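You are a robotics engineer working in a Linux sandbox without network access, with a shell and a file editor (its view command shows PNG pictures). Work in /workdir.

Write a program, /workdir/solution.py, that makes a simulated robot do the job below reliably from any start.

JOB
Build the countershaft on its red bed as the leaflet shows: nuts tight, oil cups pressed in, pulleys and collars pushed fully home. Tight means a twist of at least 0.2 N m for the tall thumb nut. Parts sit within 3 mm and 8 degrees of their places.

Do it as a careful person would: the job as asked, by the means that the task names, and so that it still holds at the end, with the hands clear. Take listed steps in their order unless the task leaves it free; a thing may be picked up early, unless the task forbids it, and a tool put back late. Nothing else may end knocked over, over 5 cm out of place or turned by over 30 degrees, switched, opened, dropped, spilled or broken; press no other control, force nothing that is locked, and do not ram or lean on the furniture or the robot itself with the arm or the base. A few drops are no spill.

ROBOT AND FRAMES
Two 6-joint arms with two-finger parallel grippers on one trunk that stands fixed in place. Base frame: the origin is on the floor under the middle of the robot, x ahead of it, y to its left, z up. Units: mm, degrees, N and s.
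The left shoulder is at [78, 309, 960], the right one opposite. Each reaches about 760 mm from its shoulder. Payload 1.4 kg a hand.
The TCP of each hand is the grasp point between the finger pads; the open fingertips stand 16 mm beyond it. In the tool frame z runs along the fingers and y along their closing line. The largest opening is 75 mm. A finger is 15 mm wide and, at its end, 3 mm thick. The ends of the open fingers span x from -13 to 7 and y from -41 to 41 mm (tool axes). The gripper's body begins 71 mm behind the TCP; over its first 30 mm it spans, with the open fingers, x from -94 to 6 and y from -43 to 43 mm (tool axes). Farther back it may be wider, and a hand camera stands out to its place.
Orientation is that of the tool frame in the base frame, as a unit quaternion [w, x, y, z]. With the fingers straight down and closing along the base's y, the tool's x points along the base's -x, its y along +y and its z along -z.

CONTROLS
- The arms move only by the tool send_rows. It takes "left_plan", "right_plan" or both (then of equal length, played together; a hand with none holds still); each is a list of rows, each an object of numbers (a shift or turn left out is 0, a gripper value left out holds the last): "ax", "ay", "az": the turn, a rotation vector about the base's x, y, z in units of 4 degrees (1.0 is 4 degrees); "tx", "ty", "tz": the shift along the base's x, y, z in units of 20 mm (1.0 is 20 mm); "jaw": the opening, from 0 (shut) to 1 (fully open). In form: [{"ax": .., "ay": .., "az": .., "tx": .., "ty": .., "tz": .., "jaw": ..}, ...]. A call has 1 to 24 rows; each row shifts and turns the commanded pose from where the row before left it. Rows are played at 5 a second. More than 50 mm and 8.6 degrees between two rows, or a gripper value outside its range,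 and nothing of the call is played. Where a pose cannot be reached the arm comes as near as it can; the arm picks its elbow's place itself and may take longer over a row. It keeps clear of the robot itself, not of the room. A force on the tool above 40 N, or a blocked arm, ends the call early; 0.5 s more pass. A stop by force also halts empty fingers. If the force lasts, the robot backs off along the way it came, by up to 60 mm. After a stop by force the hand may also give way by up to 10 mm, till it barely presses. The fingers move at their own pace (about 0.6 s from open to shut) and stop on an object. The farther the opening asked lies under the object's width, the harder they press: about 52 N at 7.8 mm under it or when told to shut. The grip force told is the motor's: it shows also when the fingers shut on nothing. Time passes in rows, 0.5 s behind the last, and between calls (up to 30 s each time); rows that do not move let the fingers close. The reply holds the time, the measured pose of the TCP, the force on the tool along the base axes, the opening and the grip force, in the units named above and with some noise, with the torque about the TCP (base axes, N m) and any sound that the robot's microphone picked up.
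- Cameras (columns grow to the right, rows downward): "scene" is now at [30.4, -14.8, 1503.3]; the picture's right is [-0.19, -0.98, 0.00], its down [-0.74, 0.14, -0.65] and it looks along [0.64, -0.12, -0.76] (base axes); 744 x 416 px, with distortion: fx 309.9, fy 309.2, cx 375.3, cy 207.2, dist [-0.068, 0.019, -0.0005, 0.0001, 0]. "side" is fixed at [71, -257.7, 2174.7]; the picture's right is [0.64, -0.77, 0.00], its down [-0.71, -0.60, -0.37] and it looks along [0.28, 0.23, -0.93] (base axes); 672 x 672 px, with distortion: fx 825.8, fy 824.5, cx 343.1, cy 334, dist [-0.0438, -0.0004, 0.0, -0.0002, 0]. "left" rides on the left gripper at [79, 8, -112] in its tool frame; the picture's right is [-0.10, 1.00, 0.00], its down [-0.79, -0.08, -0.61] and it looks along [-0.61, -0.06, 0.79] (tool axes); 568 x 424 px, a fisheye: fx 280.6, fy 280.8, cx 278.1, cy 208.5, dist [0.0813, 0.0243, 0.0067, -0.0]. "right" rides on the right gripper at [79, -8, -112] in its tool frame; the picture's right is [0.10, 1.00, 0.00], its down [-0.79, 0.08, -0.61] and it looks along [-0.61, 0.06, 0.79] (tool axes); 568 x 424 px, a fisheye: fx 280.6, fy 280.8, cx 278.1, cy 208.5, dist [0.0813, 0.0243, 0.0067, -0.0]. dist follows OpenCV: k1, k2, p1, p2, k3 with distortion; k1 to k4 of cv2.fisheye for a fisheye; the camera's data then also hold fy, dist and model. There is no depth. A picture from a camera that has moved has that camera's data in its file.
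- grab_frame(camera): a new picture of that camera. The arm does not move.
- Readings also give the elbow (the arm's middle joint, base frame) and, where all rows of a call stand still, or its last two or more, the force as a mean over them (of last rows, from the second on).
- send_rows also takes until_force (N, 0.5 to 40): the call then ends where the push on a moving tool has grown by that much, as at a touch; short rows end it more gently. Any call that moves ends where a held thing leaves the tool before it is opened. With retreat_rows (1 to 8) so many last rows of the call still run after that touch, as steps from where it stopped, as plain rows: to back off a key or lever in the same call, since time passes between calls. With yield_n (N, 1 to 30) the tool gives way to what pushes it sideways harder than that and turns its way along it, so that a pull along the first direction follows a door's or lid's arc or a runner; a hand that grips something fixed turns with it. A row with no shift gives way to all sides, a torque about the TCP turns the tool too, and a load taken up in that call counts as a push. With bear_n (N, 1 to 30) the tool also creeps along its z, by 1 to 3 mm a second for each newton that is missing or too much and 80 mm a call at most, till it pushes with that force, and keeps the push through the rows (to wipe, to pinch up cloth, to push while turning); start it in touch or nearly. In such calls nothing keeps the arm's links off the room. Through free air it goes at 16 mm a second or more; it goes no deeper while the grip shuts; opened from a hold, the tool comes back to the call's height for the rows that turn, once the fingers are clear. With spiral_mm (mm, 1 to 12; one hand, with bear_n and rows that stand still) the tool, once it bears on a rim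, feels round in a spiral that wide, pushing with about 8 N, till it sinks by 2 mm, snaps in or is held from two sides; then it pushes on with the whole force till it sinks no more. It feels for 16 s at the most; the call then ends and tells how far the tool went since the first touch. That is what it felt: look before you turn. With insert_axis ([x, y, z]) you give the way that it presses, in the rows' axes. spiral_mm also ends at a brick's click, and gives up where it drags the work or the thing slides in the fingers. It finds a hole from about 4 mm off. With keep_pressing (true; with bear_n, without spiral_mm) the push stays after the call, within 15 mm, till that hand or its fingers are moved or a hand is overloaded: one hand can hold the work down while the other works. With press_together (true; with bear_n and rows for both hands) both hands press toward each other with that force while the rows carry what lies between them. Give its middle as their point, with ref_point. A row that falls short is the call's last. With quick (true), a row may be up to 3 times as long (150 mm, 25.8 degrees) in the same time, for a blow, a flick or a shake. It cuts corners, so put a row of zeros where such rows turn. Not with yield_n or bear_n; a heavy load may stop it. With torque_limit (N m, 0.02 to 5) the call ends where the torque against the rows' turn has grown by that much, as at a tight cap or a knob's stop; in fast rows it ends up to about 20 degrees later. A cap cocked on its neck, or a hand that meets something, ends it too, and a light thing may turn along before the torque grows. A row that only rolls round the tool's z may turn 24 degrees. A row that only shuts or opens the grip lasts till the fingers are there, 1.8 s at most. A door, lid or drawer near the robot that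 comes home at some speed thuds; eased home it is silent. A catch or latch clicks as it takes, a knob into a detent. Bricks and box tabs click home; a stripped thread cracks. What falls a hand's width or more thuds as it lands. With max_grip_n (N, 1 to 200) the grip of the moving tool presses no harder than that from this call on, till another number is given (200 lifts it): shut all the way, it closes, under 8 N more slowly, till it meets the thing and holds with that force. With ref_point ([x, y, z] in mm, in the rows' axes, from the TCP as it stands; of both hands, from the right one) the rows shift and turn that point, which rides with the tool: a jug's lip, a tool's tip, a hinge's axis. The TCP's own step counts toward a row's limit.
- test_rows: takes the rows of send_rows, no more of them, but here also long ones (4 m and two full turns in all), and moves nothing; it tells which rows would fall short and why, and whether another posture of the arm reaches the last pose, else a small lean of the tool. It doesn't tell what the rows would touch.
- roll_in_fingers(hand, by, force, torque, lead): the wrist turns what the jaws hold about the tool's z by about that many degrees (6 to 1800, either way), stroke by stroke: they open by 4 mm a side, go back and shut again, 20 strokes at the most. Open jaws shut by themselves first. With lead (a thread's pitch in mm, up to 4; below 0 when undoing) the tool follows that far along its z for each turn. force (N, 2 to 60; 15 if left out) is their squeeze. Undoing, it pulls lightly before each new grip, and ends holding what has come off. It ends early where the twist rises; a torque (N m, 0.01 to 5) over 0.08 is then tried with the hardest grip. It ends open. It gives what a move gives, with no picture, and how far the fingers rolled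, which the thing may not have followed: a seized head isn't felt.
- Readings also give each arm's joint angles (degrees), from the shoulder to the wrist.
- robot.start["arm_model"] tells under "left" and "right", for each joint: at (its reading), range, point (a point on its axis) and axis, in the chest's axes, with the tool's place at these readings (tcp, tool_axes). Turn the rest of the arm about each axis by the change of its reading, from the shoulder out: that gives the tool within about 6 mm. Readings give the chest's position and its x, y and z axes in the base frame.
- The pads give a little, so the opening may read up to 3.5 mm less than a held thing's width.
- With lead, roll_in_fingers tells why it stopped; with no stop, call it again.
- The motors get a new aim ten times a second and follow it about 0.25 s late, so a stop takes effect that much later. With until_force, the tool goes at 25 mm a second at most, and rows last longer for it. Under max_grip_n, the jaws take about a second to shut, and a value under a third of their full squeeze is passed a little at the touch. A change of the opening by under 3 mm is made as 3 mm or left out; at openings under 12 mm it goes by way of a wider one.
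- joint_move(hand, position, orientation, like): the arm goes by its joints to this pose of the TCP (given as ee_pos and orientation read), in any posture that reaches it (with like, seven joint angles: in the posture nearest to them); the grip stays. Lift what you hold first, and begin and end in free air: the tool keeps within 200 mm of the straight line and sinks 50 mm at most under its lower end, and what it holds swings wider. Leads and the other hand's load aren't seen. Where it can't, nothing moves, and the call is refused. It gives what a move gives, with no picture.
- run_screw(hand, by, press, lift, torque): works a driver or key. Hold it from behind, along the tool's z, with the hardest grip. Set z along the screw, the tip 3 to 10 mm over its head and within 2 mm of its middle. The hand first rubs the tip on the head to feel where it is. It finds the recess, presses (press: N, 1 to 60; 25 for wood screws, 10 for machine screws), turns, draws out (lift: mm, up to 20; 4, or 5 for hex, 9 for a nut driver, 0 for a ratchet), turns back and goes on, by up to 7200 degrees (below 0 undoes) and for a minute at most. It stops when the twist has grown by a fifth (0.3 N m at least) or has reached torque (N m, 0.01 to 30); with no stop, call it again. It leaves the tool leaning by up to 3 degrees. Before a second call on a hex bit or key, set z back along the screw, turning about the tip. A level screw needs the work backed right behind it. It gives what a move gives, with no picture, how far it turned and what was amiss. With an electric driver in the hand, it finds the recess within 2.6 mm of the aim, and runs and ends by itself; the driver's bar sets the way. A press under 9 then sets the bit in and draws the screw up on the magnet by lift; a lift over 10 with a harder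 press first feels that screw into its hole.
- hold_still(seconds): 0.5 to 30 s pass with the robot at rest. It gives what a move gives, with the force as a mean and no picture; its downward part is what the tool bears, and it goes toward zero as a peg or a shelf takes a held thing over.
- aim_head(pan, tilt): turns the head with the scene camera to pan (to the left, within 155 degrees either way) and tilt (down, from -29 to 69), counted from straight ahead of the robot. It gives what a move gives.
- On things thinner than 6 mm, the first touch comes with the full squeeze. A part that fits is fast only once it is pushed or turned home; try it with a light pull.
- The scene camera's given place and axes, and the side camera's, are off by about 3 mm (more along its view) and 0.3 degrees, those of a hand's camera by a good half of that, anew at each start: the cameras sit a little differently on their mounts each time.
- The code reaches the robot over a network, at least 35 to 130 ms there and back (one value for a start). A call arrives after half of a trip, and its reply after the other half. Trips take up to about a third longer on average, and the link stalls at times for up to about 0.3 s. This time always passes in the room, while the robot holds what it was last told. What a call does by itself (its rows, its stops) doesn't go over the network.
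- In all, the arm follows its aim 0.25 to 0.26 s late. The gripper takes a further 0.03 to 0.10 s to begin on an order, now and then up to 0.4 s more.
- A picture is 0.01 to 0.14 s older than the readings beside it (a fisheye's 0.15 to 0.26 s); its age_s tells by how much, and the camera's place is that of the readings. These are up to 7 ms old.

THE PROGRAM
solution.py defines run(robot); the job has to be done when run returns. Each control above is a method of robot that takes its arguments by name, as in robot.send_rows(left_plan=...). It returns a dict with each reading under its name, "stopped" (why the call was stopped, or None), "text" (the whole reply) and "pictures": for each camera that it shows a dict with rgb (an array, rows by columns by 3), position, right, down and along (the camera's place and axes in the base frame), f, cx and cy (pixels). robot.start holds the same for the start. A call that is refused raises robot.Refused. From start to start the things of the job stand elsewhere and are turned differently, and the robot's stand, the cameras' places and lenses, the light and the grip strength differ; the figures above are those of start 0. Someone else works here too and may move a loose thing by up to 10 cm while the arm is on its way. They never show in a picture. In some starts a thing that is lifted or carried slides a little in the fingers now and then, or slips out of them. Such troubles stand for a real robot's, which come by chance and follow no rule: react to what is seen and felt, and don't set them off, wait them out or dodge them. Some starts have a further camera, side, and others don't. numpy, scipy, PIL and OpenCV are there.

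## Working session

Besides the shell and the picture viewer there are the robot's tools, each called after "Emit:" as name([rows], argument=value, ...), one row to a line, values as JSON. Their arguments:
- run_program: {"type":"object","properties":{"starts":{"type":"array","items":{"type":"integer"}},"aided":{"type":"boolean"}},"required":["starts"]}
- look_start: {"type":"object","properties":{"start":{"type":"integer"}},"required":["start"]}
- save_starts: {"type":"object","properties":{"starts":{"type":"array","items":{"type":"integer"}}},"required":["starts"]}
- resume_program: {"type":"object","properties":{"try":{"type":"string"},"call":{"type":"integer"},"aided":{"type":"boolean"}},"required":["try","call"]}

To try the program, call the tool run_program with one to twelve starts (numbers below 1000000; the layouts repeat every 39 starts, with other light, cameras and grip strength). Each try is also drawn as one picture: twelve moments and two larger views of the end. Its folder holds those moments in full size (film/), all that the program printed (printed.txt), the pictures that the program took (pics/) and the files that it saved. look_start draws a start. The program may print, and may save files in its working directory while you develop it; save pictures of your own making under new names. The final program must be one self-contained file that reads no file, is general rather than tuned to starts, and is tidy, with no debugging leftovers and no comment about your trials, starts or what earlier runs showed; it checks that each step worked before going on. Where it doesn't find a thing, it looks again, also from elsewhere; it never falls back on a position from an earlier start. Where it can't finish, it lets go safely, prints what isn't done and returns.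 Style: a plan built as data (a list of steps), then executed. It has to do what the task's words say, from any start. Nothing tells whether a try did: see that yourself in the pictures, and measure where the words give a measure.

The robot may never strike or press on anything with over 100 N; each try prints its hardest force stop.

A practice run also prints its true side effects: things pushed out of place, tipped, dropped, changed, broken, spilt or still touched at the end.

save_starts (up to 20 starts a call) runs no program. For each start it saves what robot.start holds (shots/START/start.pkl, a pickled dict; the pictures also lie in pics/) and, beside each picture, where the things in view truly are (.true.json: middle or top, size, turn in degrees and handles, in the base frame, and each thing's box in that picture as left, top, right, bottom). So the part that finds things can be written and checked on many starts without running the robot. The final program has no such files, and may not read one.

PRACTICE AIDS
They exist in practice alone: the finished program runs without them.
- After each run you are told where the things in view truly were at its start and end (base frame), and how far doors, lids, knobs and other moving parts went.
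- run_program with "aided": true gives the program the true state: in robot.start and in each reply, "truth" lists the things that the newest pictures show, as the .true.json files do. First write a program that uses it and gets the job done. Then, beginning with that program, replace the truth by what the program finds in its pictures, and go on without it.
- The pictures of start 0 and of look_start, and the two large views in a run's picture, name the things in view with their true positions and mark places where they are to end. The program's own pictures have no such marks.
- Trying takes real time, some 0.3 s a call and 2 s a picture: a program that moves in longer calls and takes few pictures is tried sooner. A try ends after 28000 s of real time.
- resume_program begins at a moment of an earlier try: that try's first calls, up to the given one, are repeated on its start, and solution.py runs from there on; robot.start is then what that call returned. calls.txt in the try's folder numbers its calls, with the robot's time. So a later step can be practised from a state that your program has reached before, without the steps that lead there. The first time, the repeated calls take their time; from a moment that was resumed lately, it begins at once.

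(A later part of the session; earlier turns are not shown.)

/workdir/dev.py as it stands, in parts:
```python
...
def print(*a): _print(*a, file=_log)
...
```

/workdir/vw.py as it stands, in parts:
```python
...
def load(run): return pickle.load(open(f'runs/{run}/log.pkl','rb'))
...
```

```bash
cd /workdir; cat src/d_arm.py src/e_world.py src/f_hands.py
```

```text
# ---------------------------------------------------------------- one arm

OPEN = 75.
ROW = np.repeat([20., 4.], 3)
UP = np.array([0., 0, 1])
FINGER = np.array([  # along the tool's z: front edge, thickness, back edge
    (15.5, 6.5, 2.6, -6.5), (4, 6.5, 4.7, -17.1), (-3, 6.6, 5.8, -21.7), (-12, 6.7, 7.5, -27.4),
    (-25, 7, 12.6, -35.4), (-40, 7, 18.8, -41), (-55, 8, 25, -50), (-70, 8, 28, -55)])


def finger_edges(opening):
    """Points and tangents on the outlines of both fingers, in the tool frame."""
    z, front, thickness, back = FINGER[:6].T
    at, lines = np.linspace(0, 5, 50), []
    for side in (-1, 1):
        for nodes in ((front, side * (opening / 2 + thickness), z), (back, side * opening / 2 + 0 * z, z)):
            lines.append(np.stack([np.interp(at, range(6), n) for n in nodes], 1))
        lines.append(np.array([(6.5, side * (opening / 2 + y), 16) for y in (.6, .7, .8)]))
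    return np.vstack(lines), unit(np.vstack([np.gradient(line, axis=0) for line in lines]))


class Arm:
    """A soft arm. Its joints stop short of their orders by friction. `chain` is the arm as it is read and
    ordered, `body` the arm as it truly is, learnt from its camera."""
    STIFFNESS = np.radians([80, 80, 80, 10, 10, 10])
    FRICTION = np.array([.3, 1.1, .7, .5, .42, .42])
    FLEX = np.array([.04, .04, .04, .01, .01, .01])
    PLAY = np.array([.14, 0, 0, 0, .07, .06])
    FLAWS = np.array([0, 1, 0, 0, 0, 0, 0, 0, 0, 0, -.9, 0, .2, .2, -2.7])
    DOUBT = np.array([.6, .6, .3, 3, 3, 3, 8, 5, 3, .2, .5, .05, .5, .5, 1])
    DRIFT = np.array([.01, .01, .01, .04, .04, .04, .4, .4, .4, 0, 0, 0, 0, 0, 0])

    def __init__(self, robot, hand):
        self.robot, self.hand, self.side = robot, hand, 1 if hand == 'left' else -1
        self.chain = Chain(robot.start, hand)
        self.flaws, self.doubt, self.last_seen = self.FLAWS, np.diag(self.DOUBT ** 2), np.eye(4)
        self.body = self.chain.bent(self.flaws)
        self.note(robot.start)
        self.order, self.sent = self.q, self.chain.at(self.q)
        self.lag = np.array([-self.FRICTION, self.FRICTION])
        self.held, self.grip, self.load = None, None, 0.
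        self.find_mount(Picture(robot.start['pictures'][hand]))

    def note(self, reply):
        w, x, y, z = reply[self.hand + '_orientation']
        read = pose(reply[self.hand + '_ee_pos'], Rotation.from_quat([x, y, z, w]).as_matrix())
        q = np.array(reply[self.hand + '_joint angles'])[Chain.JOINTS]
        T, J = self.chain.forward(q)
        trust = np.repeat([.16, .5], 3)
        self.q = q + np.linalg.solve((J.T * trust) @ J + np.eye(6), J.T @ (trust * gap(T, read)))
        self.opening = reply[self.hand + '_gripper_width']
        self.reply = reply

    def find_mount(self, picture):
        """Places the camera on the hand by the outlines of the open fingers."""
        points, tangents = finger_edges(self.opening)
        M, maps = inv(picture.T) @ self.chain.at(self.q), edge_maps(picture, 1.2)
        tries = [(*slide(picture, maps, apply(shift(z=z) @ M, points), tangents @ M[:3, :3].T, 14, 1), z)
                 for z in (-4, 0, 4)]
        _, pixels, z = max(tries, key=lambda t: t[0])
        M = shift(*(pixels * M[2, 3] / picture.focal), z) @ M
        for width in (2, 1.5, 1, .7):
            pixels, normals, rate = picture.across(apply(M, points), tangents @ M[:3, :3].T)
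            steps = picture.steps(pixels, normals, 2.5 * width, np.ones(len(points)))
            M = shift(*snap(rate, *steps, width, np.full(3, .2), 0)[0]) @ M
        self.mount = inv(M)

    def mask(self, picture):
        """Rules out the part of the hand camera's picture that shows the gripper."""
        z, front, thickness, back = FINGER.T
        hand = np.zeros_like(picture.free)
        for side in (-1, 1):
            rings = np.array([np.c_[x, side * (self.opening / 2 + t + 0 * z), z]
                              for x in (front, back) for t in (0, thickness)])
            for k in range(len(z) - 1):
                pixels = picture.project(apply(inv(self.mount), rings[:, k:k + 2].reshape(-1, 3)))
                cv2.fillConvexPoly(hand, cv2.convexHull(np.round(pixels).astype(np.int32)), 1)
        hand[280:] = 1
        picture.free[cv2.dilate(hand, np.ones((7, 7), np.uint8)) > 0] = 0

    @property
    def pull(self):
        """For each joint, which way its motor draws it, from -1 to 1."""
        return np.clip((self.order - self.q - self.sag - self.lag.mean(0)) / (.6 * self.FRICTION), -1, 1)

    @property
    def joints(self):
        """The joints' angles, allowing for their play and give."""
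        return self.q - self.PLAY * self.pull - self.FLEX * (self.order - self.q)

    @property
    def tool(self):
        return self.body.at(self.joints)

    @property
    def sag(self):
        return self.strain(self.load * UP)

    @property
    def eased(self):
        """The order under which the arm bears its load, pushes on nothing and stays where it is."""
        return self.q + self.sag + self.lag.mean(0) + np.array([.7, .3, .3, .3, .6, .6]) * self.FRICTION * self.pull

    def learn(self, tool):
        """Corrects the body by a pose of the tool that was seen."""
        way = min(1, .05 + norm(gap(self.last_seen, tool) * np.repeat([1, 3], 3)) / 100)
        doubt, before = self.doubt + way * np.diag(self.DRIFT ** 2), self.flaws
        for _ in range(3):
            rates = self.body.rates(self.joints)
            gain = doubt @ rates.T @ np.linalg.inv(rates @ doubt @ rates.T + np.diag(np.repeat([.03, .01], 3) ** 2))
            self.flaws = before + gain @ (gap(self.tool, tool) + rates @ (self.flaws - before))
            self.body = self.chain.bent(self.flaws)
        self.doubt, self.last_seen = doubt - gain @ rates @ doubt, tool

    def strain(self, force, point=None, torque=(0, 0, 0)):
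        """How far the orders must lead the joints to exert a force at a point."""
        T, J = self.body.forward(self.q)
        moment = np.cross(np.zeros(3) if point is None else point - T[:3, 3], force) / 1000 + torque
        return (np.degrees(J[:3].T @ force) / 1000 + J[3:].T @ moment) / self.STIFFNESS

    def send(self, orders, openings=(), **options):
        """Plays joint orders, one to a row, or more rows where one would be too long."""
        rows = []
        for k, order in enumerate(orders):
            step = gap(self.sent, self.chain.at(order))
            for between in np.linspace(self.order, order, 2 + int(max(norm(step[:3]) / 45, norm(step[3:]) / 8)))[1:]:
                row = np.round(gap(self.sent, self.chain.at(between)) / ROW * 200) / 200
                row *= not np.array_equal(order, self.order)
                self.sent = moved(self.sent, row * ROW)
                rows.append(dict(zip(('tx', 'ty', 'tz', 'ax', 'ay', 'az'), row.tolist())))
                if k < len(openings) and openings[k] is not None:
                    rows[-1]['jaw'] = float(np.clip(openings[k] / OPEN, 0, 1))
            self.order = np.array(order)
        for k in range(0, len(rows), 24):
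            self.note(self.robot.send_rows(**{self.hand + '_plan': rows[k:k + 24]}, **options))
            if self.reply['stopped']:
                self.order, self.sent = self.q, self.chain.at(self.q)
                raise Trouble(f'the {self.hand} arm was stopped: {self.reply["stopped"]}')

    def jump(self, T):
        """Goes to a pose in free air by the joints. From then on the order is known exactly."""
        self.order, self.sent = self.chain.solve(T, self.q), T
        x, y, z, w = Rotation.from_matrix(T[:3, :3]).as_quat()
        self.note(self.robot.joint_move(hand=self.hand, position=T[:3, 3].tolist(), orientation=[w, x, y, z]))

    def line(self, goals, pace):
        """True joint angles along straight lines through the goals, easing in and out."""
        poses = [self.tool, *goals]
        steps = [gap(a, b) for a, b in zip(poses, poses[1:])]
        marks = np.cumsum([0] + [max(norm(s[:3]), 5 * norm(s[3:]), .01) for s in steps])
        share = np.linspace(0, 1, 3 + int(1.3 * marks[-1] / pace))[1:]
        path = [self.joints]
        for at in marks[-1] * (share - .12 * np.sin(2 * np.pi * share)):
            k = min(np.searchsorted(marks, at), len(steps)) - 1
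            q = self.body.solve(moved(poses[k], steps[k] * (at - marks[k]) / (marks[k + 1] - marks[k])), path[-1])
            if q is None or self.chain.room(q) < 1.5:
                raise Trouble(f'the {self.hand} arm cannot reach {np.round(poses[k + 1][:3, 3])}')
            path.append(q)
        return path

    def lead(self, path):
        """Orders for a path of true joint angles, allowing for friction, play and load."""
        orders, side, anchor = [], self.pull, path[0]
        for q in path[1:]:
            stirs = np.abs(q - anchor) > .05
            side, anchor = np.where(stirs, np.sign(q - anchor), side), np.where(stirs, q, anchor)
            lag = self.lag.mean(0) + side * (self.lag[1] - self.lag[0]) / 2
            lag += np.degrees(self.chain.forward(q)[1][2]) * self.load / 1000 / self.STIFFNESS
            orders.append(q + self.PLAY * side + (1 + self.FLEX) * lag)
        return orders

    def move(self, *goals, pace=35., opening=None, free=True):
        path = self.line(goals, pace)
        orders = self.lead(path)
        self.send(orders + orders[-1:], [opening])
        travel = path[-1] - path[-4:][0]
        for k in np.nonzero(free & (np.abs(travel) > self.FRICTION) & (travel * (path[-1] - path[-2]) > 0))[0]:
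            end, limit = int(travel[k] > 0), self.FRICTION[k]
            change = np.clip(self.order[k] - self.q[k] - self.sag[k] - self.lag[end, k], -limit, limit)
            self.lag[[end, 1 - end], k] += [.25 * change, .05 * change]

    def reach(self, goal, point=(0, 0, 0), across=1., upright=2., tries=6):
        """Comes to a pose, again and again, till a point of the tool frame is near enough."""
        extra = np.zeros(6)
        for _ in range(tries):
            miss = gap(self.tool @ shift(*point), goal @ shift(*point))
            if norm(miss[:2]) < across and abs(miss[2]) < upright and norm(miss[3:]) < 2:
                return True
            start = self.joints
            end = self.body.solve(goal, start)
            order = self.lead([start, end])[0] + extra * np.sign(end - start)
            self.send([order, order])
            stuck = np.abs(self.joints - start) < np.minimum(.3 * np.abs(end - start) - .03, .1)
            extra = np.where(stuck, extra + .15 * self.FRICTION, 0)
        return False

    def jaws(self, opening, squeeze=200):
        self.send([self.eased] * 4, [None, opening], max_grip_n=squeeze)
        for _ in range(4):
            before = self.opening
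            self.send([self.order])
            if abs(self.opening - before) < .3:
                break


# ---------------------------------------------------------------- the bench as it is known

STILL = (.15, .15, 0, 0, 0, .1)


class Relief:
    """How high things stand over the bench, for keeping the hand clear of them."""
    CORNER, SIZE, MARGINS = np.array([300, -520]), (1100, 600), (1, 3, 6)

    def __init__(self, things):
        heights = np.full(self.SIZE, BENCH, np.float32)
        faces = [face for t in things for slab in t.shape.slabs for face in slab.faces(t.T)]
        for corners in sorted(faces, key=lambda c: c[:, 2].max()):
            cv2.fillConvexPoly(heights, np.round(corners[:, :2] - self.CORNER).astype(np.int32), corners[:, 2].max())
        self.maps = [cv2.dilate(heights, cv2.getStructuringElement(cv2.MORPH_ELLIPSE, (2 * m + 1,) * 2)) for m in self.MARGINS]

    def over(self, points, margin=2):
        u, v = np.clip(np.round(points[:, :2] - self.CORNER), 0, np.array(self.SIZE[::-1]) - 1).astype(int).T
        return points[:, 2] - self.maps[margin][v, u]

    def clearance(self, points):
        return np.max([np.minimum(self.over(points, k), m) for k, m in enumerate(self.MARGINS)], 0).min()


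class Bench:
    def __init__(self, robot):
        self.robot = robot
        self.arms = {hand: Arm(robot, hand) for hand in HANDS}
        self.things = []

    def relief(self, *without):
        return Relief([t for t in self.things if t not in without])

    def look(self, arm, wide=False):
        """Takes a picture with the hand's camera, and corrects the arm's body and the things by it."""
        picture = Picture(self.robot.grab_frame(camera=arm.hand)['pictures'][arm.hand])
        arm.mask(picture)
        held = [arm.held] if arm.held else []
        before, results = [t.T for t in self.things], []
        for search in (False, True)[wide:]:
            picture.T = arm.tool @ arm.mount
            for thing, T in zip(self.things, before):
                thing.T = T
            if search:
                self.register(picture)
            for thing in held:
                thing.T = picture.T @ inv(arm.mount) @ arm.grip
            match = fit(picture, (2, 2, 2, .6, .6, .6), self.things, held)
            results.append((match, picture.T, [(t.T, t.match, t.seen) for t in self.things + held]))
            if match > .68:
                break
        match, picture.T, states = max(results, key=lambda r: r[0])
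        for thing, state in zip(self.things + held, states):
            thing.T, thing.match, thing.seen = state
        arm.learn(picture.T @ inv(arm.mount))
        if held:
            arm.grip = arm.mount @ inv(picture.T) @ arm.held.T
        return picture, match

    def register(self, picture):
        """Brings a camera pose that is far off near enough for fitting."""
        solids = [(t.shape, inv(picture.T) @ t.T) for t in self.things]
        outlines = [picture.outline(shape, M, spacing=6) for shape, M in solids]
        points = np.vstack([apply(M, o[0]) for o, (_, M) in zip(outlines, solids)])
        tangents = np.vstack([o[1] @ M[:3, :3].T for o, (_, M) in zip(outlines, solids)])
        maps, tries = edge_maps(picture, 2), []
        for roll in (-6, -3, 0, 3, 6):
            for z in (-12, 0, 12):
                M = shift(z=z) @ turn(z=roll)
                score, (u, v) = slide(picture, maps, apply(M, points), tangents @ M[:3, :3].T, 44)
                tries.append((score, picture.T @ inv(turn(*np.degrees([-v, u] / picture.focal)) @ M)))
        frozen, results = [Thing(t.kind, t.T, np.zeros(6)) for t in self.things], []
        for _, picture.T in sorted(tries, key=lambda t: -t[0])[:3]:
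            results.append((fit(picture, (15, 15, 15, 4, 4, 4), frozen, widths=(5, 4, 3, 2)), picture.T))
        picture.T = max(results, key=lambda r: r[0])[1]


# ---------------------------------------------------------------- how the parts are held

EASY = np.array([15., 50, 70, 20, 90, 0])
TIP = 16.


def hand_points(opening):
    """Points on the fingers, the gripper's body and the camera, in the tool frame."""
    at = np.r_[np.linspace(0, 2, 7), np.linspace(2.3, 7, 10)]
    z, front, thickness, back = (np.interp(at, range(len(FINGER)), column) for column in FINGER.T)
    fingers = [np.c_[front + share * (back - front), side * (opening / 2 + t * thickness), z]
               for side in (-1, 1) for share, t in ((0, 0), (0, 1), (.5, 0), (.5, .7), (1, 0), (1, .4))]
    body = np.array(np.meshgrid(np.linspace(-94, 6, 7), np.linspace(-43, 43, 7), (-71, -100))).reshape(3, -1).T
    camera = np.array(np.meshgrid((55, 75, 95), (-28, -10, 10, 28), (-102, -135))).reshape(3, -1).T
    return np.vstack([*fingers, body, camera])


def pinch(tip, axes, short=0.):
    """The tool's pose with its fingertips so far short of a point."""
    return shift(*tip) @ axes @ shift(z=-TIP - short)


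def about(axis, count):
    return [turn(**{axis: a}) for a in np.arange(count) * 360 / count]


TILTS = range(20, 63, 3)


class Kind:
    """How a part is handled: its width in the fingers, its weight, the ways to hold it with a cost for each,
    and the turns after which it is the same as before."""

    def __init__(self, width, weight, holds, twins, spare=14):
        self.width, self.weight, self.holds, self.twins, self.spare = width, weight, holds, twins, spare


KINDS = {
    'lower shell': Kind(34.8, .3, [(t / 10, pinch((1, 0, -13), aim(t))) for t in TILTS], about('z', 2)),
    'upper shell': Kind(34.8, .3, [(t / 10, pinch((0, 0, 0), aim(t), 13.2)) for t in TILTS], about('z', 2)),
    'cap': Kind(28, 1.2, [(t / 10, pinch((0, 0, 0), aim(t), 19.5)) for t in TILTS], about('z', 2)),
    'shaft': Kind(24, 5, [((t + s / 2) / 10, pinch((0, 0, 0), turn(y=-t) @ aim(s, yaw), -8))
                          for t in range(0, 46, 5) for s in range(0, 46, 15) for yaw in (-90, 90)],
                  [a @ b for a in about('y', 36) for b in about('z', 2)]),
    'nut': Kind(24.6, .4, [((t + abs(yaw) / 4) / 10, turn(z=yaw) @ pinch((3, 0, 19), aim(t)))
                           for t in TILTS for yaw in range(-60, 61, 15)], about('z', 24)),
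    'oil cup': Kind(16.5, .2, [((t + abs(yaw) / 2) / 10, turn(z=yaw) @ pinch((3, 0, 16), aim(t)))
                               for t in TILTS for yaw in range(-30, 31, 10)], about('z', 24)),
}


def by_rim(beyond, outward):
    return [((abs(f) + abs(s - 45) / 2) / 10, pinch((0, outward, 0), turn(y=f) @ aim(s, -90), -beyond))
            for f in range(-60, 61, 10) for s in (0, 15, 30, 45)]


def by_faces(short):
    return [(abs(t) / 10, pinch((0, 0, 0), aim(t, yaw), short)) for t in TILTS for yaw in (0, 180)]


WHEEL = KINDS['shaft'].twins
KINDS['spacer'] = Kind(26, .3, by_rim(3, 3), WHEEL)
KINDS['collar'] = Kind(12, .5, by_faces(10.3), WHEEL)
KINDS['vee pulley'] = Kind(19.6, 1, by_faces(14), WHEEL)
KINDS['flanged pulley'] = Kind(29.6, 1, by_faces(14), WHEEL)


def ease(arm, *goals):
    """How well the arm reaches poses: 0 if with room to spare, below that if barely, None if not."""
    joints = [arm.body.solve(T, EASY) for T in goals]
    if all(q is not None and arm.chain.room(q) > 4 and q[2] > 24 for q in joints):
        return min(min(0, arm.chain.room(q) - 14, (q[2] - 50) / 2) for q in joints) / 3


def choose_hold(bench, arms, thing, seat, entry):
    """The arm and hold that suit both the part where it lies and its seat. Renames the part's axes to match."""
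    kind, relief, best = KINDS[thing.kind], bench.relief(thing), (-np.inf,)
    wide, narrow = hand_points(kind.width + kind.spare), hand_points(kind.width + 4)
    for cost, hold in sorted(kind.holds, key=lambda h: h[0]):
        worth = min(relief.clearance(apply(seat @ hold, narrow)), 2) * 2 - cost
        for arm in arms if worth + 8 > best[0] else ():
            there = ease(arm, seat @ hold, shift(*entry) @ seat @ hold)
            for twin in kind.twins if there is not None else ():
                T = thing.T @ twin @ hold
                score = worth + there + min(relief.clearance(apply(T, wide)), 4) * 2 - norm(gap(T, seat @ hold)[3:]) / 40
                if score > best[0] and T[2, 2] < -.4:
                    here = ease(arm, T, shift(z=70) @ T)
                    if here is not None and score + here > best[0]:
                        best = score + here, arm, hold, twin
    if len(best) == 1:
        raise Trouble(f'no hand can take the {thing.kind} to its place')
    thing.T = thing.T @ best[3]
    T = thing.T @ best[2]; print('==', thing.kind, best[1].hand, 'score', round(best[0], 1), 'z', T[:3, 2], 'y', T[:3, 1], 'clear', relief.clearance(apply(T, wide)).round(1), relief.clearance(apply(seat @ best[2], narrow)).round(1))
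    return best[1:3]


# ---------------------------------------------------------------- taking and placing

def travel(bench, arm, goal, opening=None):
    """Goes up, across over everything, and down to a pose."""
    relief, points, end = bench.relief(), hand_points(max(arm.opening, opening or 0)), arm.body.solve(goal, EASY)
    if end is None:
        raise Trouble(f'the {arm.hand} arm cannot reach {np.round(goal[:3, 3])}')
    if arm.held:
        points = np.vstack([points, apply(arm.grip, arm.held.shape.corners[::3])])
    count = 3 + int(norm(gap(arm.tool, goal) * np.repeat([1, 3], 3)) / 8)
    poses = [arm.body.at(q) for q in np.linspace(arm.joints, end, count)]
    need = np.array([T[2, 3] + 14 - relief.over(apply(T, points)).min() for T in poses])
    need = np.array([need[max(k - 2, 0):k + 3].max() for k in range(count)])
    need[[0, -1]] = np.maximum(need[[0, -1]], [poses[0][2, 3], goal[2, 3]])
    heights = np.minimum(np.maximum.accumulate(need), np.maximum.accumulate(need[::-1])[::-1])
    heights = np.maximum(heights, np.linspace(poses[0][2, 3], goal[2, 3], count))
    arm.move(*(shift(z=h - T[2, 3]) @ T for h, T in zip(heights, poses)), goal, opening=opening)


def take(bench, arm, thing, hold):
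    """Grips a thing with the tool at the pose `hold` in the thing's frame, and lifts it a little."""
    kind = KINDS[thing.kind]
    travel(bench, arm, shift(z=30) @ thing.T @ hold, kind.width + kind.spare)
    thing.slack = np.array([1, 1, .1, 0, 0, 1.5 * (len(kind.twins) != 24)])
    bench.look(arm)
    arm.move(shift(z=2) @ thing.T @ hold, pace=12)
    bench.look(arm)
    ok = arm.reach(thing.T @ hold, across=1.5, upright=1, tries=10)
    print('  take', thing.kind, ok, gap(arm.tool, thing.T @ hold).round(1), 'c', bench.robot.n)
    arm.jaws(0)
    if abs(arm.opening - kind.width) > 2.5:
        raise Trouble(f'the fingers missed the {thing.kind}')
    thing.slack = np.array([.7, 1, .15, 1, 1, 1.5]) * free_turns(thing)
    bench.look(arm)
    bench.things.remove(thing)
    arm.held, arm.grip, arm.load = thing, inv(arm.tool) @ thing.T, kind.weight
    print('  opening', arm.opening, arm.reply[arm.hand + '_finger_force'], 'hold off', gap(hold, inv(arm.grip)).round(1))
    arm.move(shift(z=30) @ arm.tool, pace=12, free=False)
    print('  lag', arm.order - arm.q - arm.sag, 'pull', arm.pull, arm.strain(UP), arm.reply[arm.hand + '_force'])
    thing.slack = np.array([1, .4, 1, 1, 3, 1]) * free_turns(thing)
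    bench.look(arm)
    thing.slack = np.array([.2, .2, .2, .2, .3, .2]) * free_turns(thing)


def free_turns(thing):
    count = len(KINDS[thing.kind].twins)
    return np.array([1, 1, 1, 1, count < 30, count != 24])


def offset(arm, seat, way):
    """How far the held thing is from its seat along the way in, and its shift across that."""
    miss = (arm.tool @ arm.grip)[:3, 3] - seat[:3, 3]
    return -miss @ way, miss - (miss @ way) * way


def peck(bench, arm, seat, way, rim, force=5., tries=8, good=lambda: True):
    """Brings the held thing in past its rim, correcting each stroke by where the last one ended."""
    fix = np.zeros(3)
    for attempt in range(tries):
        def goal(out, aside=0.):
            sideways = unit(np.cross(UP, arm.tool[:3, 3] - arm.chain.points[0]))
            return shift(*(fix - out * way + aside * sideways)) @ seat() @ inv(arm.grip)
        if attempt:
            arm.move(shift(*(-way * (rim + 12 - offset(arm, seat(), way)[0]))) @ arm.tool, pace=12, free=False)
            arm.move(goal(rim + 16, 6), pace=20)
        else:
            travel(bench, arm, goal(rim + 16, 6))
            bench.look(arm)
        orders = arm.lead(arm.line([goal(rim + 7), goal(rim - 3)], 4))
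        push = arm.strain(force * way, (arm.tool @ arm.grip)[:3, 3])
        arm.send(orders + orders[-1:])
        print('  landed %.1f' % offset(arm, seat(), way)[0], offset(arm, seat(), way)[1])
        arm.send([orders[-1] + s * push for s in (.25, .5, .75, 1, 1, 1)])
        bench.look(arm)
        out, across = offset(arm, seat(), way)
        print('  peck', attempt, round(out, 1), across, 'part', untwist(inv(seat()) @ arm.tool @ arm.grip))
        if out < rim - 2.5 and good():
            return
        fix -= across
    raise Trouble(f'the {arm.held.kind} does not go in')


def let_go(bench, arm, seat, spare=10, back=(0, 0, 35)):
    thing = arm.held
    arm.load = 0.
    arm.jaws(arm.opening + spare)
    arm.held, thing.T, thing.slack = None, seat, np.array([.5, 1, 1, 1, 3, 1]) * free_turns(thing)
    bench.things.append(thing)
    arm.move(shift(*back) @ arm.tool, pace=12, free=False)
    bench.look(arm)
    print('  placed', thing.kind, round(thing.match, 2), untwist(inv(seat) @ thing.T))
    thing.slack = np.array([.1, .1, .1, .1, .1, .1]) * free_turns(thing)
```

```bash
cd /workdir; cat dev.py xc.py x3.py x5.py x6.py lib.py mont.py; ls shots/0 shots/0/pics; ls runs/022_start0 runs/022_start0/*/ | head -80
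```

```text
# ------------- DEV ONLY
import pickle, time
np.set_printoptions(precision=2, suppress=True, linewidth=200)
_print = print; _log = open('log.txt', 'w', buffering=1)
def print(*a): _print(*a, file=_log)
class Counted:
    def __init__(s, robot, n=0): s.r, s.start, s.Refused, s.n, s.pics = robot, robot.start, robot.Refused, n, 0
    def __getattr__(s, k):
        def call(**kw):
            s.n += 1; r = getattr(s.r, k)(**kw); s.last = r
            odd = [l for l in r['text'].split('\n') if l and not l.startswith(('left_', 'right_', 'chest', 'head', 'clock', 'left joints', 'right joints', 'truth'))]
            if odd and k != 'grab_frame': print('   !', k, [l[:300] for l in odd])
            s.truth = r.get('truth', None) or s.__dict__.get('truth'); s.clock = r.get('clock', s.__dict__.get('clock'))
            return r
        return call
def overlay(picture, things, name):
    im = cv2.resize(picture.rgb[:290, :, ::-1].copy(), None, fx=3, fy=3, interpolation=cv2.INTER_CUBIC)
    solids = [(t.shape, inv(picture.T) @ t.T) for t in things]
    for k, (s, M) in enumerate(solids):
        if norm(apply(M, s.centre)) - s.radius > 400: continue
        p = picture.outline(s, M, solids[:k] + solids[k + 1:], 4)[0]
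        if len(p):
            for u, v in picture.project(apply(M, p)): cv2.circle(im, (int((u + .5) * 48 - 8), int((v + .5) * 48 - 8)), 10, (255, 255, 0), -1, cv2.LINE_AA, 4)
    cv2.imwrite(name, im[::-1, ::-1], [cv2.IMWRITE_JPEG_QUALITY, 88])
_look = Bench.look
def look(self, arm, *a, **k):
    T0, g0 = arm.tool, arm.grip
    pre = dict(things=[(t.kind, t.T, t.slack) for t in self.things], held=arm.held and (arm.held.kind, arm.grip), tool=arm.tool, mount=arm.mount, q=arm.q, order=arm.order, pull=arm.pull, opening=arm.opening, hand=arm.hand, load=arm.load, call=self.robot.n + 1, reply={k: v for k, v in arm.reply.items() if k not in ('pictures', 'truth', 'text')})
    picture, match = _look(self, arm, *a, **k); self.robot.pics += 1
    shot = dict(self.robot.last['pictures'][arm.hand]); shot['rgb'] = cv2.imencode('.png', shot['rgb'])[1]
    pickle.dump(dict(pre, shot=shot, after=arm.tool, match=match), open(f'l{self.robot.pics}.pkl', 'wb'))
    print(f'  look {self.robot.pics} c{self.robot.n} {arm.hand[0]} m{match:.2f} d', gap(T0, arm.tool).round(1), 'p %.1f' % arm.pull[0], *(('held', round(arm.held.match, 2), gap(g0, arm.grip).round(1)) if arm.held else ()))
    overlay(picture, self.things + ([arm.held] if arm.held else []), f'o{self.robot.pics}.jpg')
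    return picture, match
Bench.look = look
def checkpoint(b, name):
    r = b.robot; st = {k: v for k, v in b.__dict__.items() if k != 'robot'}
    def plain(o, memo):
        if isinstance(o, (Thing, Arm, Chain)):
            if id(o) not in memo:
                memo[id(o)] = d = {'__c': type(o).__name__}
                d.update({k: plain(v, memo) for k, v in o.__dict__.items() if k not in ('robot', 'shape', 'reply')})
            return memo[id(o)]
        if isinstance(o, dict): return {k: plain(v, memo) for k, v in o.items()}
        if isinstance(o, (list, tuple)): return type(o)(plain(v, memo) for v in o)
        return o
    pickle.dump((r.n, r.pics, plain(st, {})), open(name + '.ck', 'wb')); print('CHECKPOINT', name, 'call', r.n, 'clock', r.clock)
def restore(robot, path):
    n, pics, st = pickle.load(open(path, 'rb')); r = Counted(robot, n); r.pics = pics; memo = {}
    def back(o):
        if isinstance(o, dict) and '__c' in o:
            if id(o) not in memo:
                memo[id(o)] = x = object.__new__(globals()[o['__c']])
                x.__dict__.update({k: back(v) for k, v in o.items() if k != '__c'})
                if o['__c'] == 'Thing': x.shape = SHAPES[x.kind]
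                if o['__c'] == 'Arm': x.robot = r
            return memo[id(o)]
        if isinstance(o, dict): return {k: back(v) for k, v in o.items()}
        if isinstance(o, (list, tuple)): return type(o)(back(v) for v in o)
        return o
    b = object.__new__(Bench); b.__dict__.update(back(st)); b.robot = r
    return b
def from_truth(b, s=None):
    th = b.robot.start['truth']; th = th['things'] if isinstance(th, dict) else th
    def at(n, z):
        t = [t for t in th if n in t['name']][0]; return shift(*t['centre'][:2], z) @ turn(z=t['yaw'] + 90)
    b.bed = Thing('bed', at('bed', 740), (1, 1, 0, 0, 0, 1)); b.shaft = Thing('shaft', at('stepped', 773.9), (1, 1, .3, 0, 0, 1))
    b.things = [b.bed, b.shaft, Thing('rest', at('stepped', 740), (1, 1, 0, 0, 0, 1)), Thing('tray', shift(570, 280, 740), STILL), Thing('tray', shift(570, -220, 740), STILL)]
    L = []
    for y, s in ((212, 1), (-152, -1)):
        L += [('lower shell', 465, y, 773.9), ('upper shell', 530, y, 752), ('cap', 615, y, 752), ('nut', 465, y + 68 * s, 752), ('nut', 530, y + 68 * s, 752), ('oil cup', 615, y + 68 * s, 754)]
    L += [('spacer', 464.5, 348, 765.2), ('vee pulley', 550.6, 348, 781), ('collar', 635.5, 348, 766.4), ('flanged pulley', 499.2, -288, 778.8), ('collar', 600.3, -288, 766.4)]
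    b.things += [Thing(k, shift(*p), (.5, .5, 0, 0, 0, 0 if k in ('nut', 'oil cup') else 1)) for k, *p in L]
def find(b,kind,side): return [t for t in b.things if t.kind==kind and (t.place[1]-30)*side>120][0]
def carry(b,arms,p,seat,rim,**k):
    a,hold=choose_hold(b,arms,p,seat(),(0,0,rim+20))
    take(b,a,p,hold)
    peck(b,a,seat,-UP,rim,**k); return a
def park(b,a): travel(b,a,shift(450,30+260*a.side,900)@aim(25))
def setup(robot):
    b=Bench(Counted(robot)); from_truth(b)
    for a in b.arms.values():
        a.jump(shift(420,30+300*a.side,960)@aim(10)); a.move(shift(560,30+230*a.side,900)@aim(30)); b.look(a,True); b.look(a)
        a.move(shift(480,30+130*a.side,900)@aim(25,-20*a.side)); b.look(a,True); park(b,a)
    for t in b.things: t.slack=np.array(STILL)*(np.array(t.slack)>0)
    b.bed.slack=np.array([.3,.3,0,0,0,.2])
    return b
def resync(b):
    for a in b.arms.values(): a.jump(a.chain.at(a.q))
def truth(b,a,name):
    r=b.robot.last.get('truth') or []; r=r['things'] if isinstance(r,dict) else r
    return [(x['centre'],x['yaw'],x['tilt']) for x in r if name in x['name'] and x['centre'][2]>783]
def find(b,kind,side): return [t for t in b.things if t.kind==kind and (t.place[1]-30)*side>120][0]
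def carry(b,arms,p,seat,rim,**k):
    a,hold=choose_hold(b,arms,p,seat(),(0,0,rim+20))
    take(b,a,p,hold)
    peck(b,a,seat,-UP,rim,**k); return a
def park(b,a): travel(b,a,shift(450,30+260*a.side,900)@aim(25))
def setup(robot):
    b=Bench(Counted(robot)); from_truth(b)
    for a in b.arms.values():
        a.jump(shift(420,30+300*a.side,960)@aim(10)); a.move(shift(560,30+230*a.side,900)@aim(30)); b.look(a,True); b.look(a)
        a.move(shift(480,30+130*a.side,900)@aim(25,-20*a.side)); b.look(a,True); park(b,a)
    for t in b.things: t.slack=np.array(STILL)*(np.array(t.slack)>0)
    b.bed.slack=np.array([.3,.3,0,0,0,.2])
    return b
def run(robot):
    t0=time.time(); b=setup(robot)
    at=lambda y,z,x=0:lambda:b.bed.T@shift(x,y,z)
    for a in b.arms.values():
        seat=at(55*a.side,66); carry(b,[a],find(b,'lower shell',a.side),seat,10.2); let_go(b,a,seat()); park(b,a)
    checkpoint(b,'lower')
    seat=at(0,66); a=carry(b,list(b.arms.values()),b.shaft,seat,6.5); let_go(b,a,seat()); park(b,a)
    checkpoint(b,'shaft')
    for a in b.arms.values():
        seat=at(55*a.side,66); carry(b,[a],find(b,'upper shell',a.side),seat,6.3,force=2,good=lambda:abs((inv(seat())@a.tool@a.grip)[1,3])<.5); let_go(b,a,seat()); park(b,a)
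    checkpoint(b,'upper')
    for a in b.arms.values():
        seat=at(55*a.side,66); carry(b,[a],find(b,'cap',a.side),seat,26); let_go(b,a,seat()); park(b,a)
    checkpoint(b,'cap'); _print(time.time()-t0)
def sweep(a,N):
    best=None
    for t in range(24,58,3):
        ok=[th for th in range(-120,121,5) if (lambda e: e is not None and e>-2.5)(ease(a,N@turn(z=th)@pinch((3,0,19.5),aim(t))))]
        if ok and (best is None or min(ok[-1]-ok[0],100)-t>best[0]): best=(min(ok[-1]-ok[0],100)-t,t,ok[0],ok[-1])
    _,t,lo,hi=best; mid=(lo+hi)/2; h=min(hi-mid,50); return t,mid-h,mid+h
def run(robot):
    t0=time.time(); b=restore(robot,'/workdir/runs/017_start0/nut2.ck'); a=b.arms['left']
    stud=lambda z:b.bed.T@shift(-30,55,z); t,lo,hi=30,-72.5,27.5
    print(a.lag)
    def yaw():
        r=b.robot.grab_frame(camera='left')['truth']; r=r['things'] if isinstance(r,dict) else r
        return [x['yaw'] for x in r if 'nut' in x['name'] and x['centre'][2]>800]
    H=lambda z,th:stud(z)@turn(z=th)@pinch((3,0,19.5),aim(t))
    def arc_(z,A,B,stops):
        n=int(abs(A-B)/7.5)+1; goals=[H(z,th) for th in np.linspace(A,B,n+1)[1:]]
        path=[a.joints]
        for g in goals: path.append(a.body.solve(g,path[-1]))
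        o=a.lead(path); i=0
        for j in stops or [n]:
            a.send(o[i:j]+o[j-1:j]); i=j
            print('  ',j,'off',gap(goals[j-1],a.tool)[:3].round(1),'dq',(a.joints-path[j]).round(1),'lag',(a.order-a.q).round(1),'q',a.q[1:4].round(1))
    print(yaw()); a.jaws(0,200)
    for th in np.arange(hi,hi-60,-6.): arc_(78,th,th-6,None); print(yaw(),a.reply['left_torque'])
    a.jaws(40); print(yaw()); a.move(shift(z=30)@a.tool,H(108,hi))
    for stops in (None,None,range(1,15),(5,10,14)):
        arc_(108,hi,lo,stops); arc_(108,lo,hi,stops); print()
def run(robot):
    b=restore(robot,'/workdir/runs/015_start0/cap.ck'); resync(b)
    for kind,side,half,home in (('spacer',1,5,78.4),('flanged pulley',-1,14.8,88.2)):
        a=b.arms['left' if side>0 else 'right']; end=lambda y:b.bed.T@turn(z=90-90*side)@shift(0,y,66); way=-end(0)[:3,1]
        p=find(b,kind,side); seat=lambda:end(124+half-6)
        a,hold=choose_hold(b,[a],p,seat(),-30*way); take(b,a,p,hold)
        try: peck(b,a,seat,way,6,force=3,tries=6)
        except Trouble as e: print(e); continue
        checkpoint(b,kind[:3])
        if side<0: break
        a.move(end(home+4)@inv(a.grip),pace=8,free=False); b.look(a); print(untwist(inv(end(home))@a.tool@a.grip),truth(b,a,kind[:3]))
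        base=a.eased
        for F in (3,6,9,12,16,20,25):
            o=base+a.strain(F*way,(a.tool@a.grip)[:3,3]); a.send([(a.order+o)/2,o,o,o]); b.look(a)
            print(F,untwist(inv(end(home))@a.tool@a.grip),a.reply['left_force'],truth(b,a,kind[:3]),truth(b,a,'bed'))
        a.send([(a.order+a.q)/2,a.q,a.q]); b.look(a); let_go(b,a,end(home),back=-15*way+30*UP); park(b,a)
import glob,pickle,json,sys
exec(''.join(open(f).read() for f in sorted(glob.glob('/workdir/src/[a-x]_*.py'))))
from mont import mont
np.set_printoptions(precision=2,suppress=True,linewidth=200)
def start(s): return pickle.load(open(f'/workdir/shots/{s}/start.pkl','rb'))
def toolpose(rd,h):
    o=rd[h+'_orientation']; return pose(rd[h+'_ee_pos'],Rotation.from_quat(list(o[1:])+[o[0]]).as_matrix())
def lk(run,n):
    d=pickle.load(open(f'/workdir/runs/{run}/l{n}.pkl','rb')); d['shot']['rgb']=cv2.imdecode(d['shot']['rgb'],1); return d
import sys,cv2,numpy as np
def mont(ims,cols,out,scale=1):
    h=max(i.shape[0] for i in ims); w=max(i.shape[1] for i in ims)
    rows=(len(ims)+cols-1)//cols
    M=np.zeros((rows*h,cols*w,3),np.uint8)
    for k,i in enumerate(ims):
        M[k//cols*h:k//cols*h+i.shape[0],k%cols*w:k%cols*w+i.shape[1]]=i
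    if scale!=1: M=cv2.resize(M,None,fx=scale,fy=scale,interpolation=cv2.INTER_CUBIC if scale>1 else cv2.INTER_AREA)
    cv2.imwrite(out,M)
if __name__=='__main__':
    mont([cv2.imread(f) for f in sys.argv[4:]],int(sys.argv[2]),sys.argv[1],float(sys.argv[3]))
shots/0:
pics
start.pkl

shots/0/pics:
000_left.json
000_left.png
000_left.true.json
000_right.json
000_right.png
000_right.true.json
000_scene.json
000_scene.png
000_scene.true.json
000_side.json
000_side.png
000_side.true.json
runs/022_start0:
calls.txt
film
film.png
l59.pkl
l60.pkl
l61.pkl
l62.pkl
l63.pkl
l64.pkl
l65.pkl
l66.pkl
l67.pkl
l68.pkl
l69.pkl
l70.pkl
l71.pkl
l72.pkl
l73.pkl
l74.pkl
l75.pkl
l76.pkl
l77.pkl
log.txt
o59.jpg
o60.jpg
o61.jpg
o62.jpg
o63.jpg
o64.jpg
o65.jpg
o66.jpg
o67.jpg
o68.jpg
o69.jpg
o70.jpg
o71.jpg
o72.jpg
o73.jpg
o74.jpg
o75.jpg
o76.jpg
o77.jpg
pics
printed.txt
solution.py
spa.ck

runs/022_start0/film/:
00_240s.png
01_240s.png
02_253s.png
03_253s.png
04_267s.png
05_267s.png
06_282s.png
07_282s.png
08_299s.png
09_299s.png
10_301s.png
11_301s.png

runs/022_start0/pics/:
227_left.json
227_left.png
229_left.json
229_left.png
234_left.json
234_left.png
236_left.json
236_left.png
238_left.json
238_left.png
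241_left.json
241_left.png
244_left.json
244_left.png
246_left.json
246_left.png
248_left.json
```

View /workdir/start0/pics/000_scene.png

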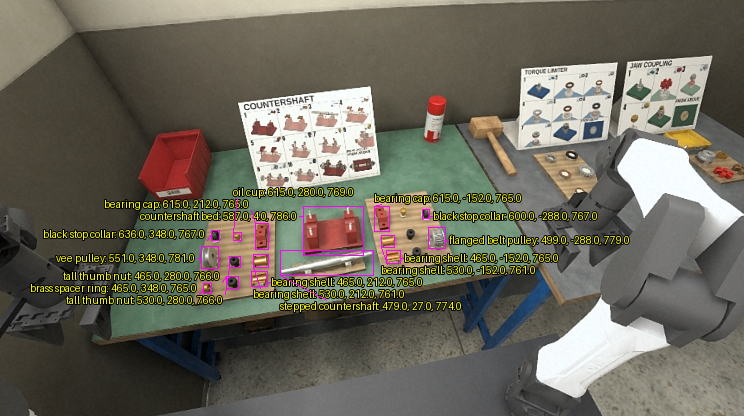

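```bash
cd /workdir; tail -30 runs/022_start0/log.txt; cat runs/022_start0/printed.txt | head; python3 mont.py v/m.jpg 2 0.5 runs/022_start0/o7{4,5,6,7}.jpg; python3 -c "
import json
d=json.load(open('shots/0/pics/000_scene.true.json'))
d=d['things'] if isinstance(d,dict) else d
for t in d: print(t)
"
```

```text
  landed 5.0 [-1.15  0.03  0.25]
  look 64 c206 l m0.73 d [ 1.3  0.   0.1 -0.3 -0.3  0.1] p 1.0 held 0.76 [-0.1 -0.   0.1 -0.   0.  -0. ]
  peck 0 -8.3 [-0.34  0.01 -0.7 ] part [-0.35 -8.34 -0.7  -0.68 -0.21 -0.67]
CHECKPOINT spa call 206 clock 264.6
  look 65 c208 l m0.72 d [-0.   0.2  0.4 -0.  -0.1  0.1] p 1.0 held 0.71 [ 0.1 -0.   0.2 -0.   0.  -0. ]
[-0.14  9.88 -1.18  0.85  0.04  0.41] [([589.0, 94.0, 806.0], -91.0, 12)]
  look 66 c210 l m0.72 d [ 0.1  0.2 -0.4  0.   0.1  0. ] p 1.0 held 0.55 [-0.   0.1  0.2 -0.   0.  -0. ]
3 [-0.48 -1.06 -1.34 -0.52 -0.34 -0.49] [1.3, -0.2, -2.6] [([589.0, 84.0, 806.0], -92.0, 12)] [([587.0, 4.0, 786.0], -92.0, 0)]
  look 67 c212 l m0.72 d [ 0.3  0.7  0.1  0.  -0.   0.1] p 1.0 held 0.51 [ 0.   0.   0.2  0.  -0.   0. ]
6 [-0.34 -2.85 -1.55 -0.79 -0.28 -0.76] [0.4, 5.3, -2.3] [([589.0, 82.0, 806.0], -92.0, 12)] [([587.0, 4.0, 786.0], -92.0, 0)]
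  look 68 c214 l m0.72 d [ 0.1  1.2 -0.2  0.1 -0.   0.1] p 1.0 held 0.44 [-0.   0.1  0.2  0.  -0.   0. ]
9 [-0.17 -3.07 -1.56 -0.77 -0.31 -0.81] [0.2, 6.8, -1.5] [([589.0, 82.0, 806.0], -92.0, 12)] [([587.0, 4.0, 786.0], -92.0, 0)]
  look 69 c216 l m0.71 d [ 0.4  0.7 -0.1  0.1 -0.   0.1] p 1.0 held 0.39 [-0.   0.1  0.2  0.  -0.   0. ]
12 [-0.01 -3.11 -1.72 -0.78 -0.31 -0.79] [1.3, 10.6, -1.6] [([589.0, 82.0, 806.0], -92.0, 12)] [([587.0, 4.0, 786.0], -92.0, 0)]
  look 70 c218 l m0.71 d [ 0.1  0.9 -0.4  0.2  0.   0.2] p 1.0 held 0.36 [-0.1  0.   0.1  0.   0.   0. ]
16 [ 0.2  -3.35 -1.86 -0.77 -0.26 -0.94] [2.0, 13.4, -2.5] [([589.0, 82.0, 806.0], -92.0, 12)] [([587.0, 4.0, 786.0], -92.0, 0)]
  look 71 c220 l m0.70 d [ 0.6  1.2  0.   0.1 -0.   0.1] p 1.0 held 0.43 [ 0.  -0.   0.2 -0.  -0.  -0. ]
20 [ 0.24 -3.51 -2.16 -0.73 -0.2  -0.9 ] [1.6, 17.4, 0.6] [([589.0, 82.0, 805.0], -92.0, 12)] [([587.0, 4.0, 786.0], -92.0, 0)]
  look 72 c222 l m0.71 d [ 0.5  1.3 -0.2  0.1 -0.   0.2] p 1.0 held 0.58 [ 0.1 -0.1  0.2 -0.  -0.  -0. ]
25 [ 0.2  -3.6  -2.32 -0.8  -0.12 -0.91] [-2.3, 21.1, -1.8] [([589.0, 82.0, 806.0], -92.0, 12)] [([587.0, 4.0, 786.0], -92.0, 0)]
  look 73 c224 l m0.72 d [-2.3 -5.5  1.  -0.5  0.1 -0.4] p 1.0 held 0.63 [ 0.1 -0.1  0.2 -0.  -0.  -0. ]
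  look 74 c228 l m0.69 d [-0.4 -1.  -0.3 -0.3 -0.  -0.3] p -1.0
  placed spacer 0.67 [-0.09  0.11 -0.79 -0.81  0.   -0.32]
== flanged pulley right score 10.0 z [ 0.34  0.   -0.94] y [-0.  1.  0.] clear 6.0 5.3
  look 75 c231 r m0.74 d [-0.7  0.4  0.8  0.  -0.1 -0.2] p -1.0
  look 76 c233 r m0.79 d [-0.   0.5 -0.   0.  -0.  -0. ] p -0.5
  take flanged pulley True [-1.1  0.8 -0.3  0.2  0.2  0.4] c 236
  look 77 c239 r m0.77 d [ 0.2 -0.3 -0.2 -0.1  0.  -0.1] p -0.9
  opening 30.0 52.6 hold off [-1.1 -0.1 -0.1 -0.4  0.2 -0.1]
   ! send_rows ['stopped in row 6 (right hand): the held thing left the tool; the commanded pose is now the measured one']
Traceback (most recent call last):
  File "solution.py", line 1034, in run
    a,hold=choose_hold(b,[a],p,seat(),-30*way); take(b,a,p,hold)
                                                ~~~~^^^^^^^^^^^^
  File "solution.py", line 880, in take
    arm.move(shift(z=30) @ arm.tool, pace=12, free=False)
{'name': 'countershaft bed', 'centre': [587.0, 4.0, 786.0], 'size': [170.0, 110.0, 92.0], 'yaw': -92.0, 'tilt': 0, 'foot_top_z': [740.0, 832.0], 'box': [303, 206, 363, 255]}
{'name': 'bearing shell', 'centre': [465.0, 212.0, 765.0], 'size': [35.0, 35.0, 17.0], 'yaw': -90.0, 'tilt': 0, 'foot_top_z': [756.0, 774.0], 'box': [251, 271, 267, 286]}
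{'name': 'bearing shell', 'centre': [530.0, 212.0, 761.0], 'size': [35.0, 35.0, 17.0], 'yaw': -90.0, 'tilt': 180, 'foot_top_z': [752.0, 769.0], 'box': [253, 254, 268, 267]}
{'name': 'bearing cap', 'centre': [615.0, 212.0, 765.0], 'size': [28.0, 82.0, 26.0], 'yaw': -90.0, 'tilt': 0, 'foot_top_z': [752.0, 778.0], 'box': [255, 223, 268, 249]}
{'name': 'bearing shell', 'centre': [465.0, -152.0, 765.0], 'size': [35.0, 35.0, 17.0], 'yaw': -90.0, 'tilt': 0, 'foot_top_z': [756.0, 774.0], 'box': [386, 250, 400, 263]}
{'name': 'bearing shell', 'centre': [530.0, -152.0, 761.0], 'size': [35.0, 35.0, 17.0], 'yaw': -90.0, 'tilt': 180, 'foot_top_z': [752.0, 769.0], 'box': [381, 235, 394, 247]}
{'name': 'bearing cap', 'centre': [615.0, -152.0, 765.0], 'size': [28.0, 82.0, 26.0], 'yaw': -90.0, 'tilt': 0, 'foot_top_z': [752.0, 778.0], 'box': [374, 206, 389, 231]}
{'name': 'stepped countershaft', 'centre': [479.0, 27.0, 774.0], 'size': [248.0, 24.0, 24.0], 'yaw': -87.0, 'tilt': 0, 'foot_top_z': [762.0, 786.0], 'box': [280, 250, 373, 275]}
{'name': 'brass spacer ring', 'centre': [465.0, 348.0, 765.0], 'size': [10.0, 26.0, 26.0], 'yaw': -90.0, 'tilt': 2, 'foot_top_z': [751.0, 778.0], 'box': [203, 283, 211, 293]}
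{'name': 'vee pulley', 'centre': [551.0, 348.0, 781.0], 'size': [20.0, 58.0, 58.0], 'yaw': -90.0, 'tilt': 1, 'foot_top_z': [751.0, 811.0], 'box': [201, 246, 218, 268]}
{'name': 'black stop collar', 'centre': [636.0, 348.0, 767.0], 'size': [12.0, 30.0, 30.0], 'yaw': -90.0, 'tilt': 2, 'foot_top_z': [752.0, 782.0], 'box': [211, 230, 219, 240]}
{'name': 'flanged belt pulley', 'centre': [499.0, -288.0, 779.0], 'size': [30.0, 54.0, 54.0], 'yaw': -90.0, 'tilt': 1, 'foot_top_z': [751.0, 807.0], 'box': [428, 227, 445, 248]}
{'name': 'black stop collar', 'centre': [600.0, -288.0, 767.0], 'size': [12.0, 30.0, 30.0], 'yaw': -90.0, 'tilt': 2, 'foot_top_z': [752.0, 782.0], 'box': [422, 209, 429, 218]}
{'name': 'tall thumb nut', 'centre': [465.0, 280.0, 766.0], 'size': [25.0, 25.0, 29.0], 'yaw': -90.0, 'tilt': 0, 'foot_top_z': [752.0, 781.0], 'box': [226, 276, 238, 288]}
{'name': 'tall thumb nut', 'centre': [530.0, 280.0, 766.0], 'size': [25.0, 25.0, 29.0], 'yaw': -90.0, 'tilt': 0, 'foot_top_z': [752.0, 781.0], 'box': [229, 256, 240, 267]}
{'name': 'oil cup', 'centre': [615.0, 280.0, 769.0], 'size': [17.0, 17.0, 31.0], 'yaw': -90.0, 'tilt': 0, 'foot_top_z': [754.0, 785.0], 'box': [233, 232, 241, 240]}
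```

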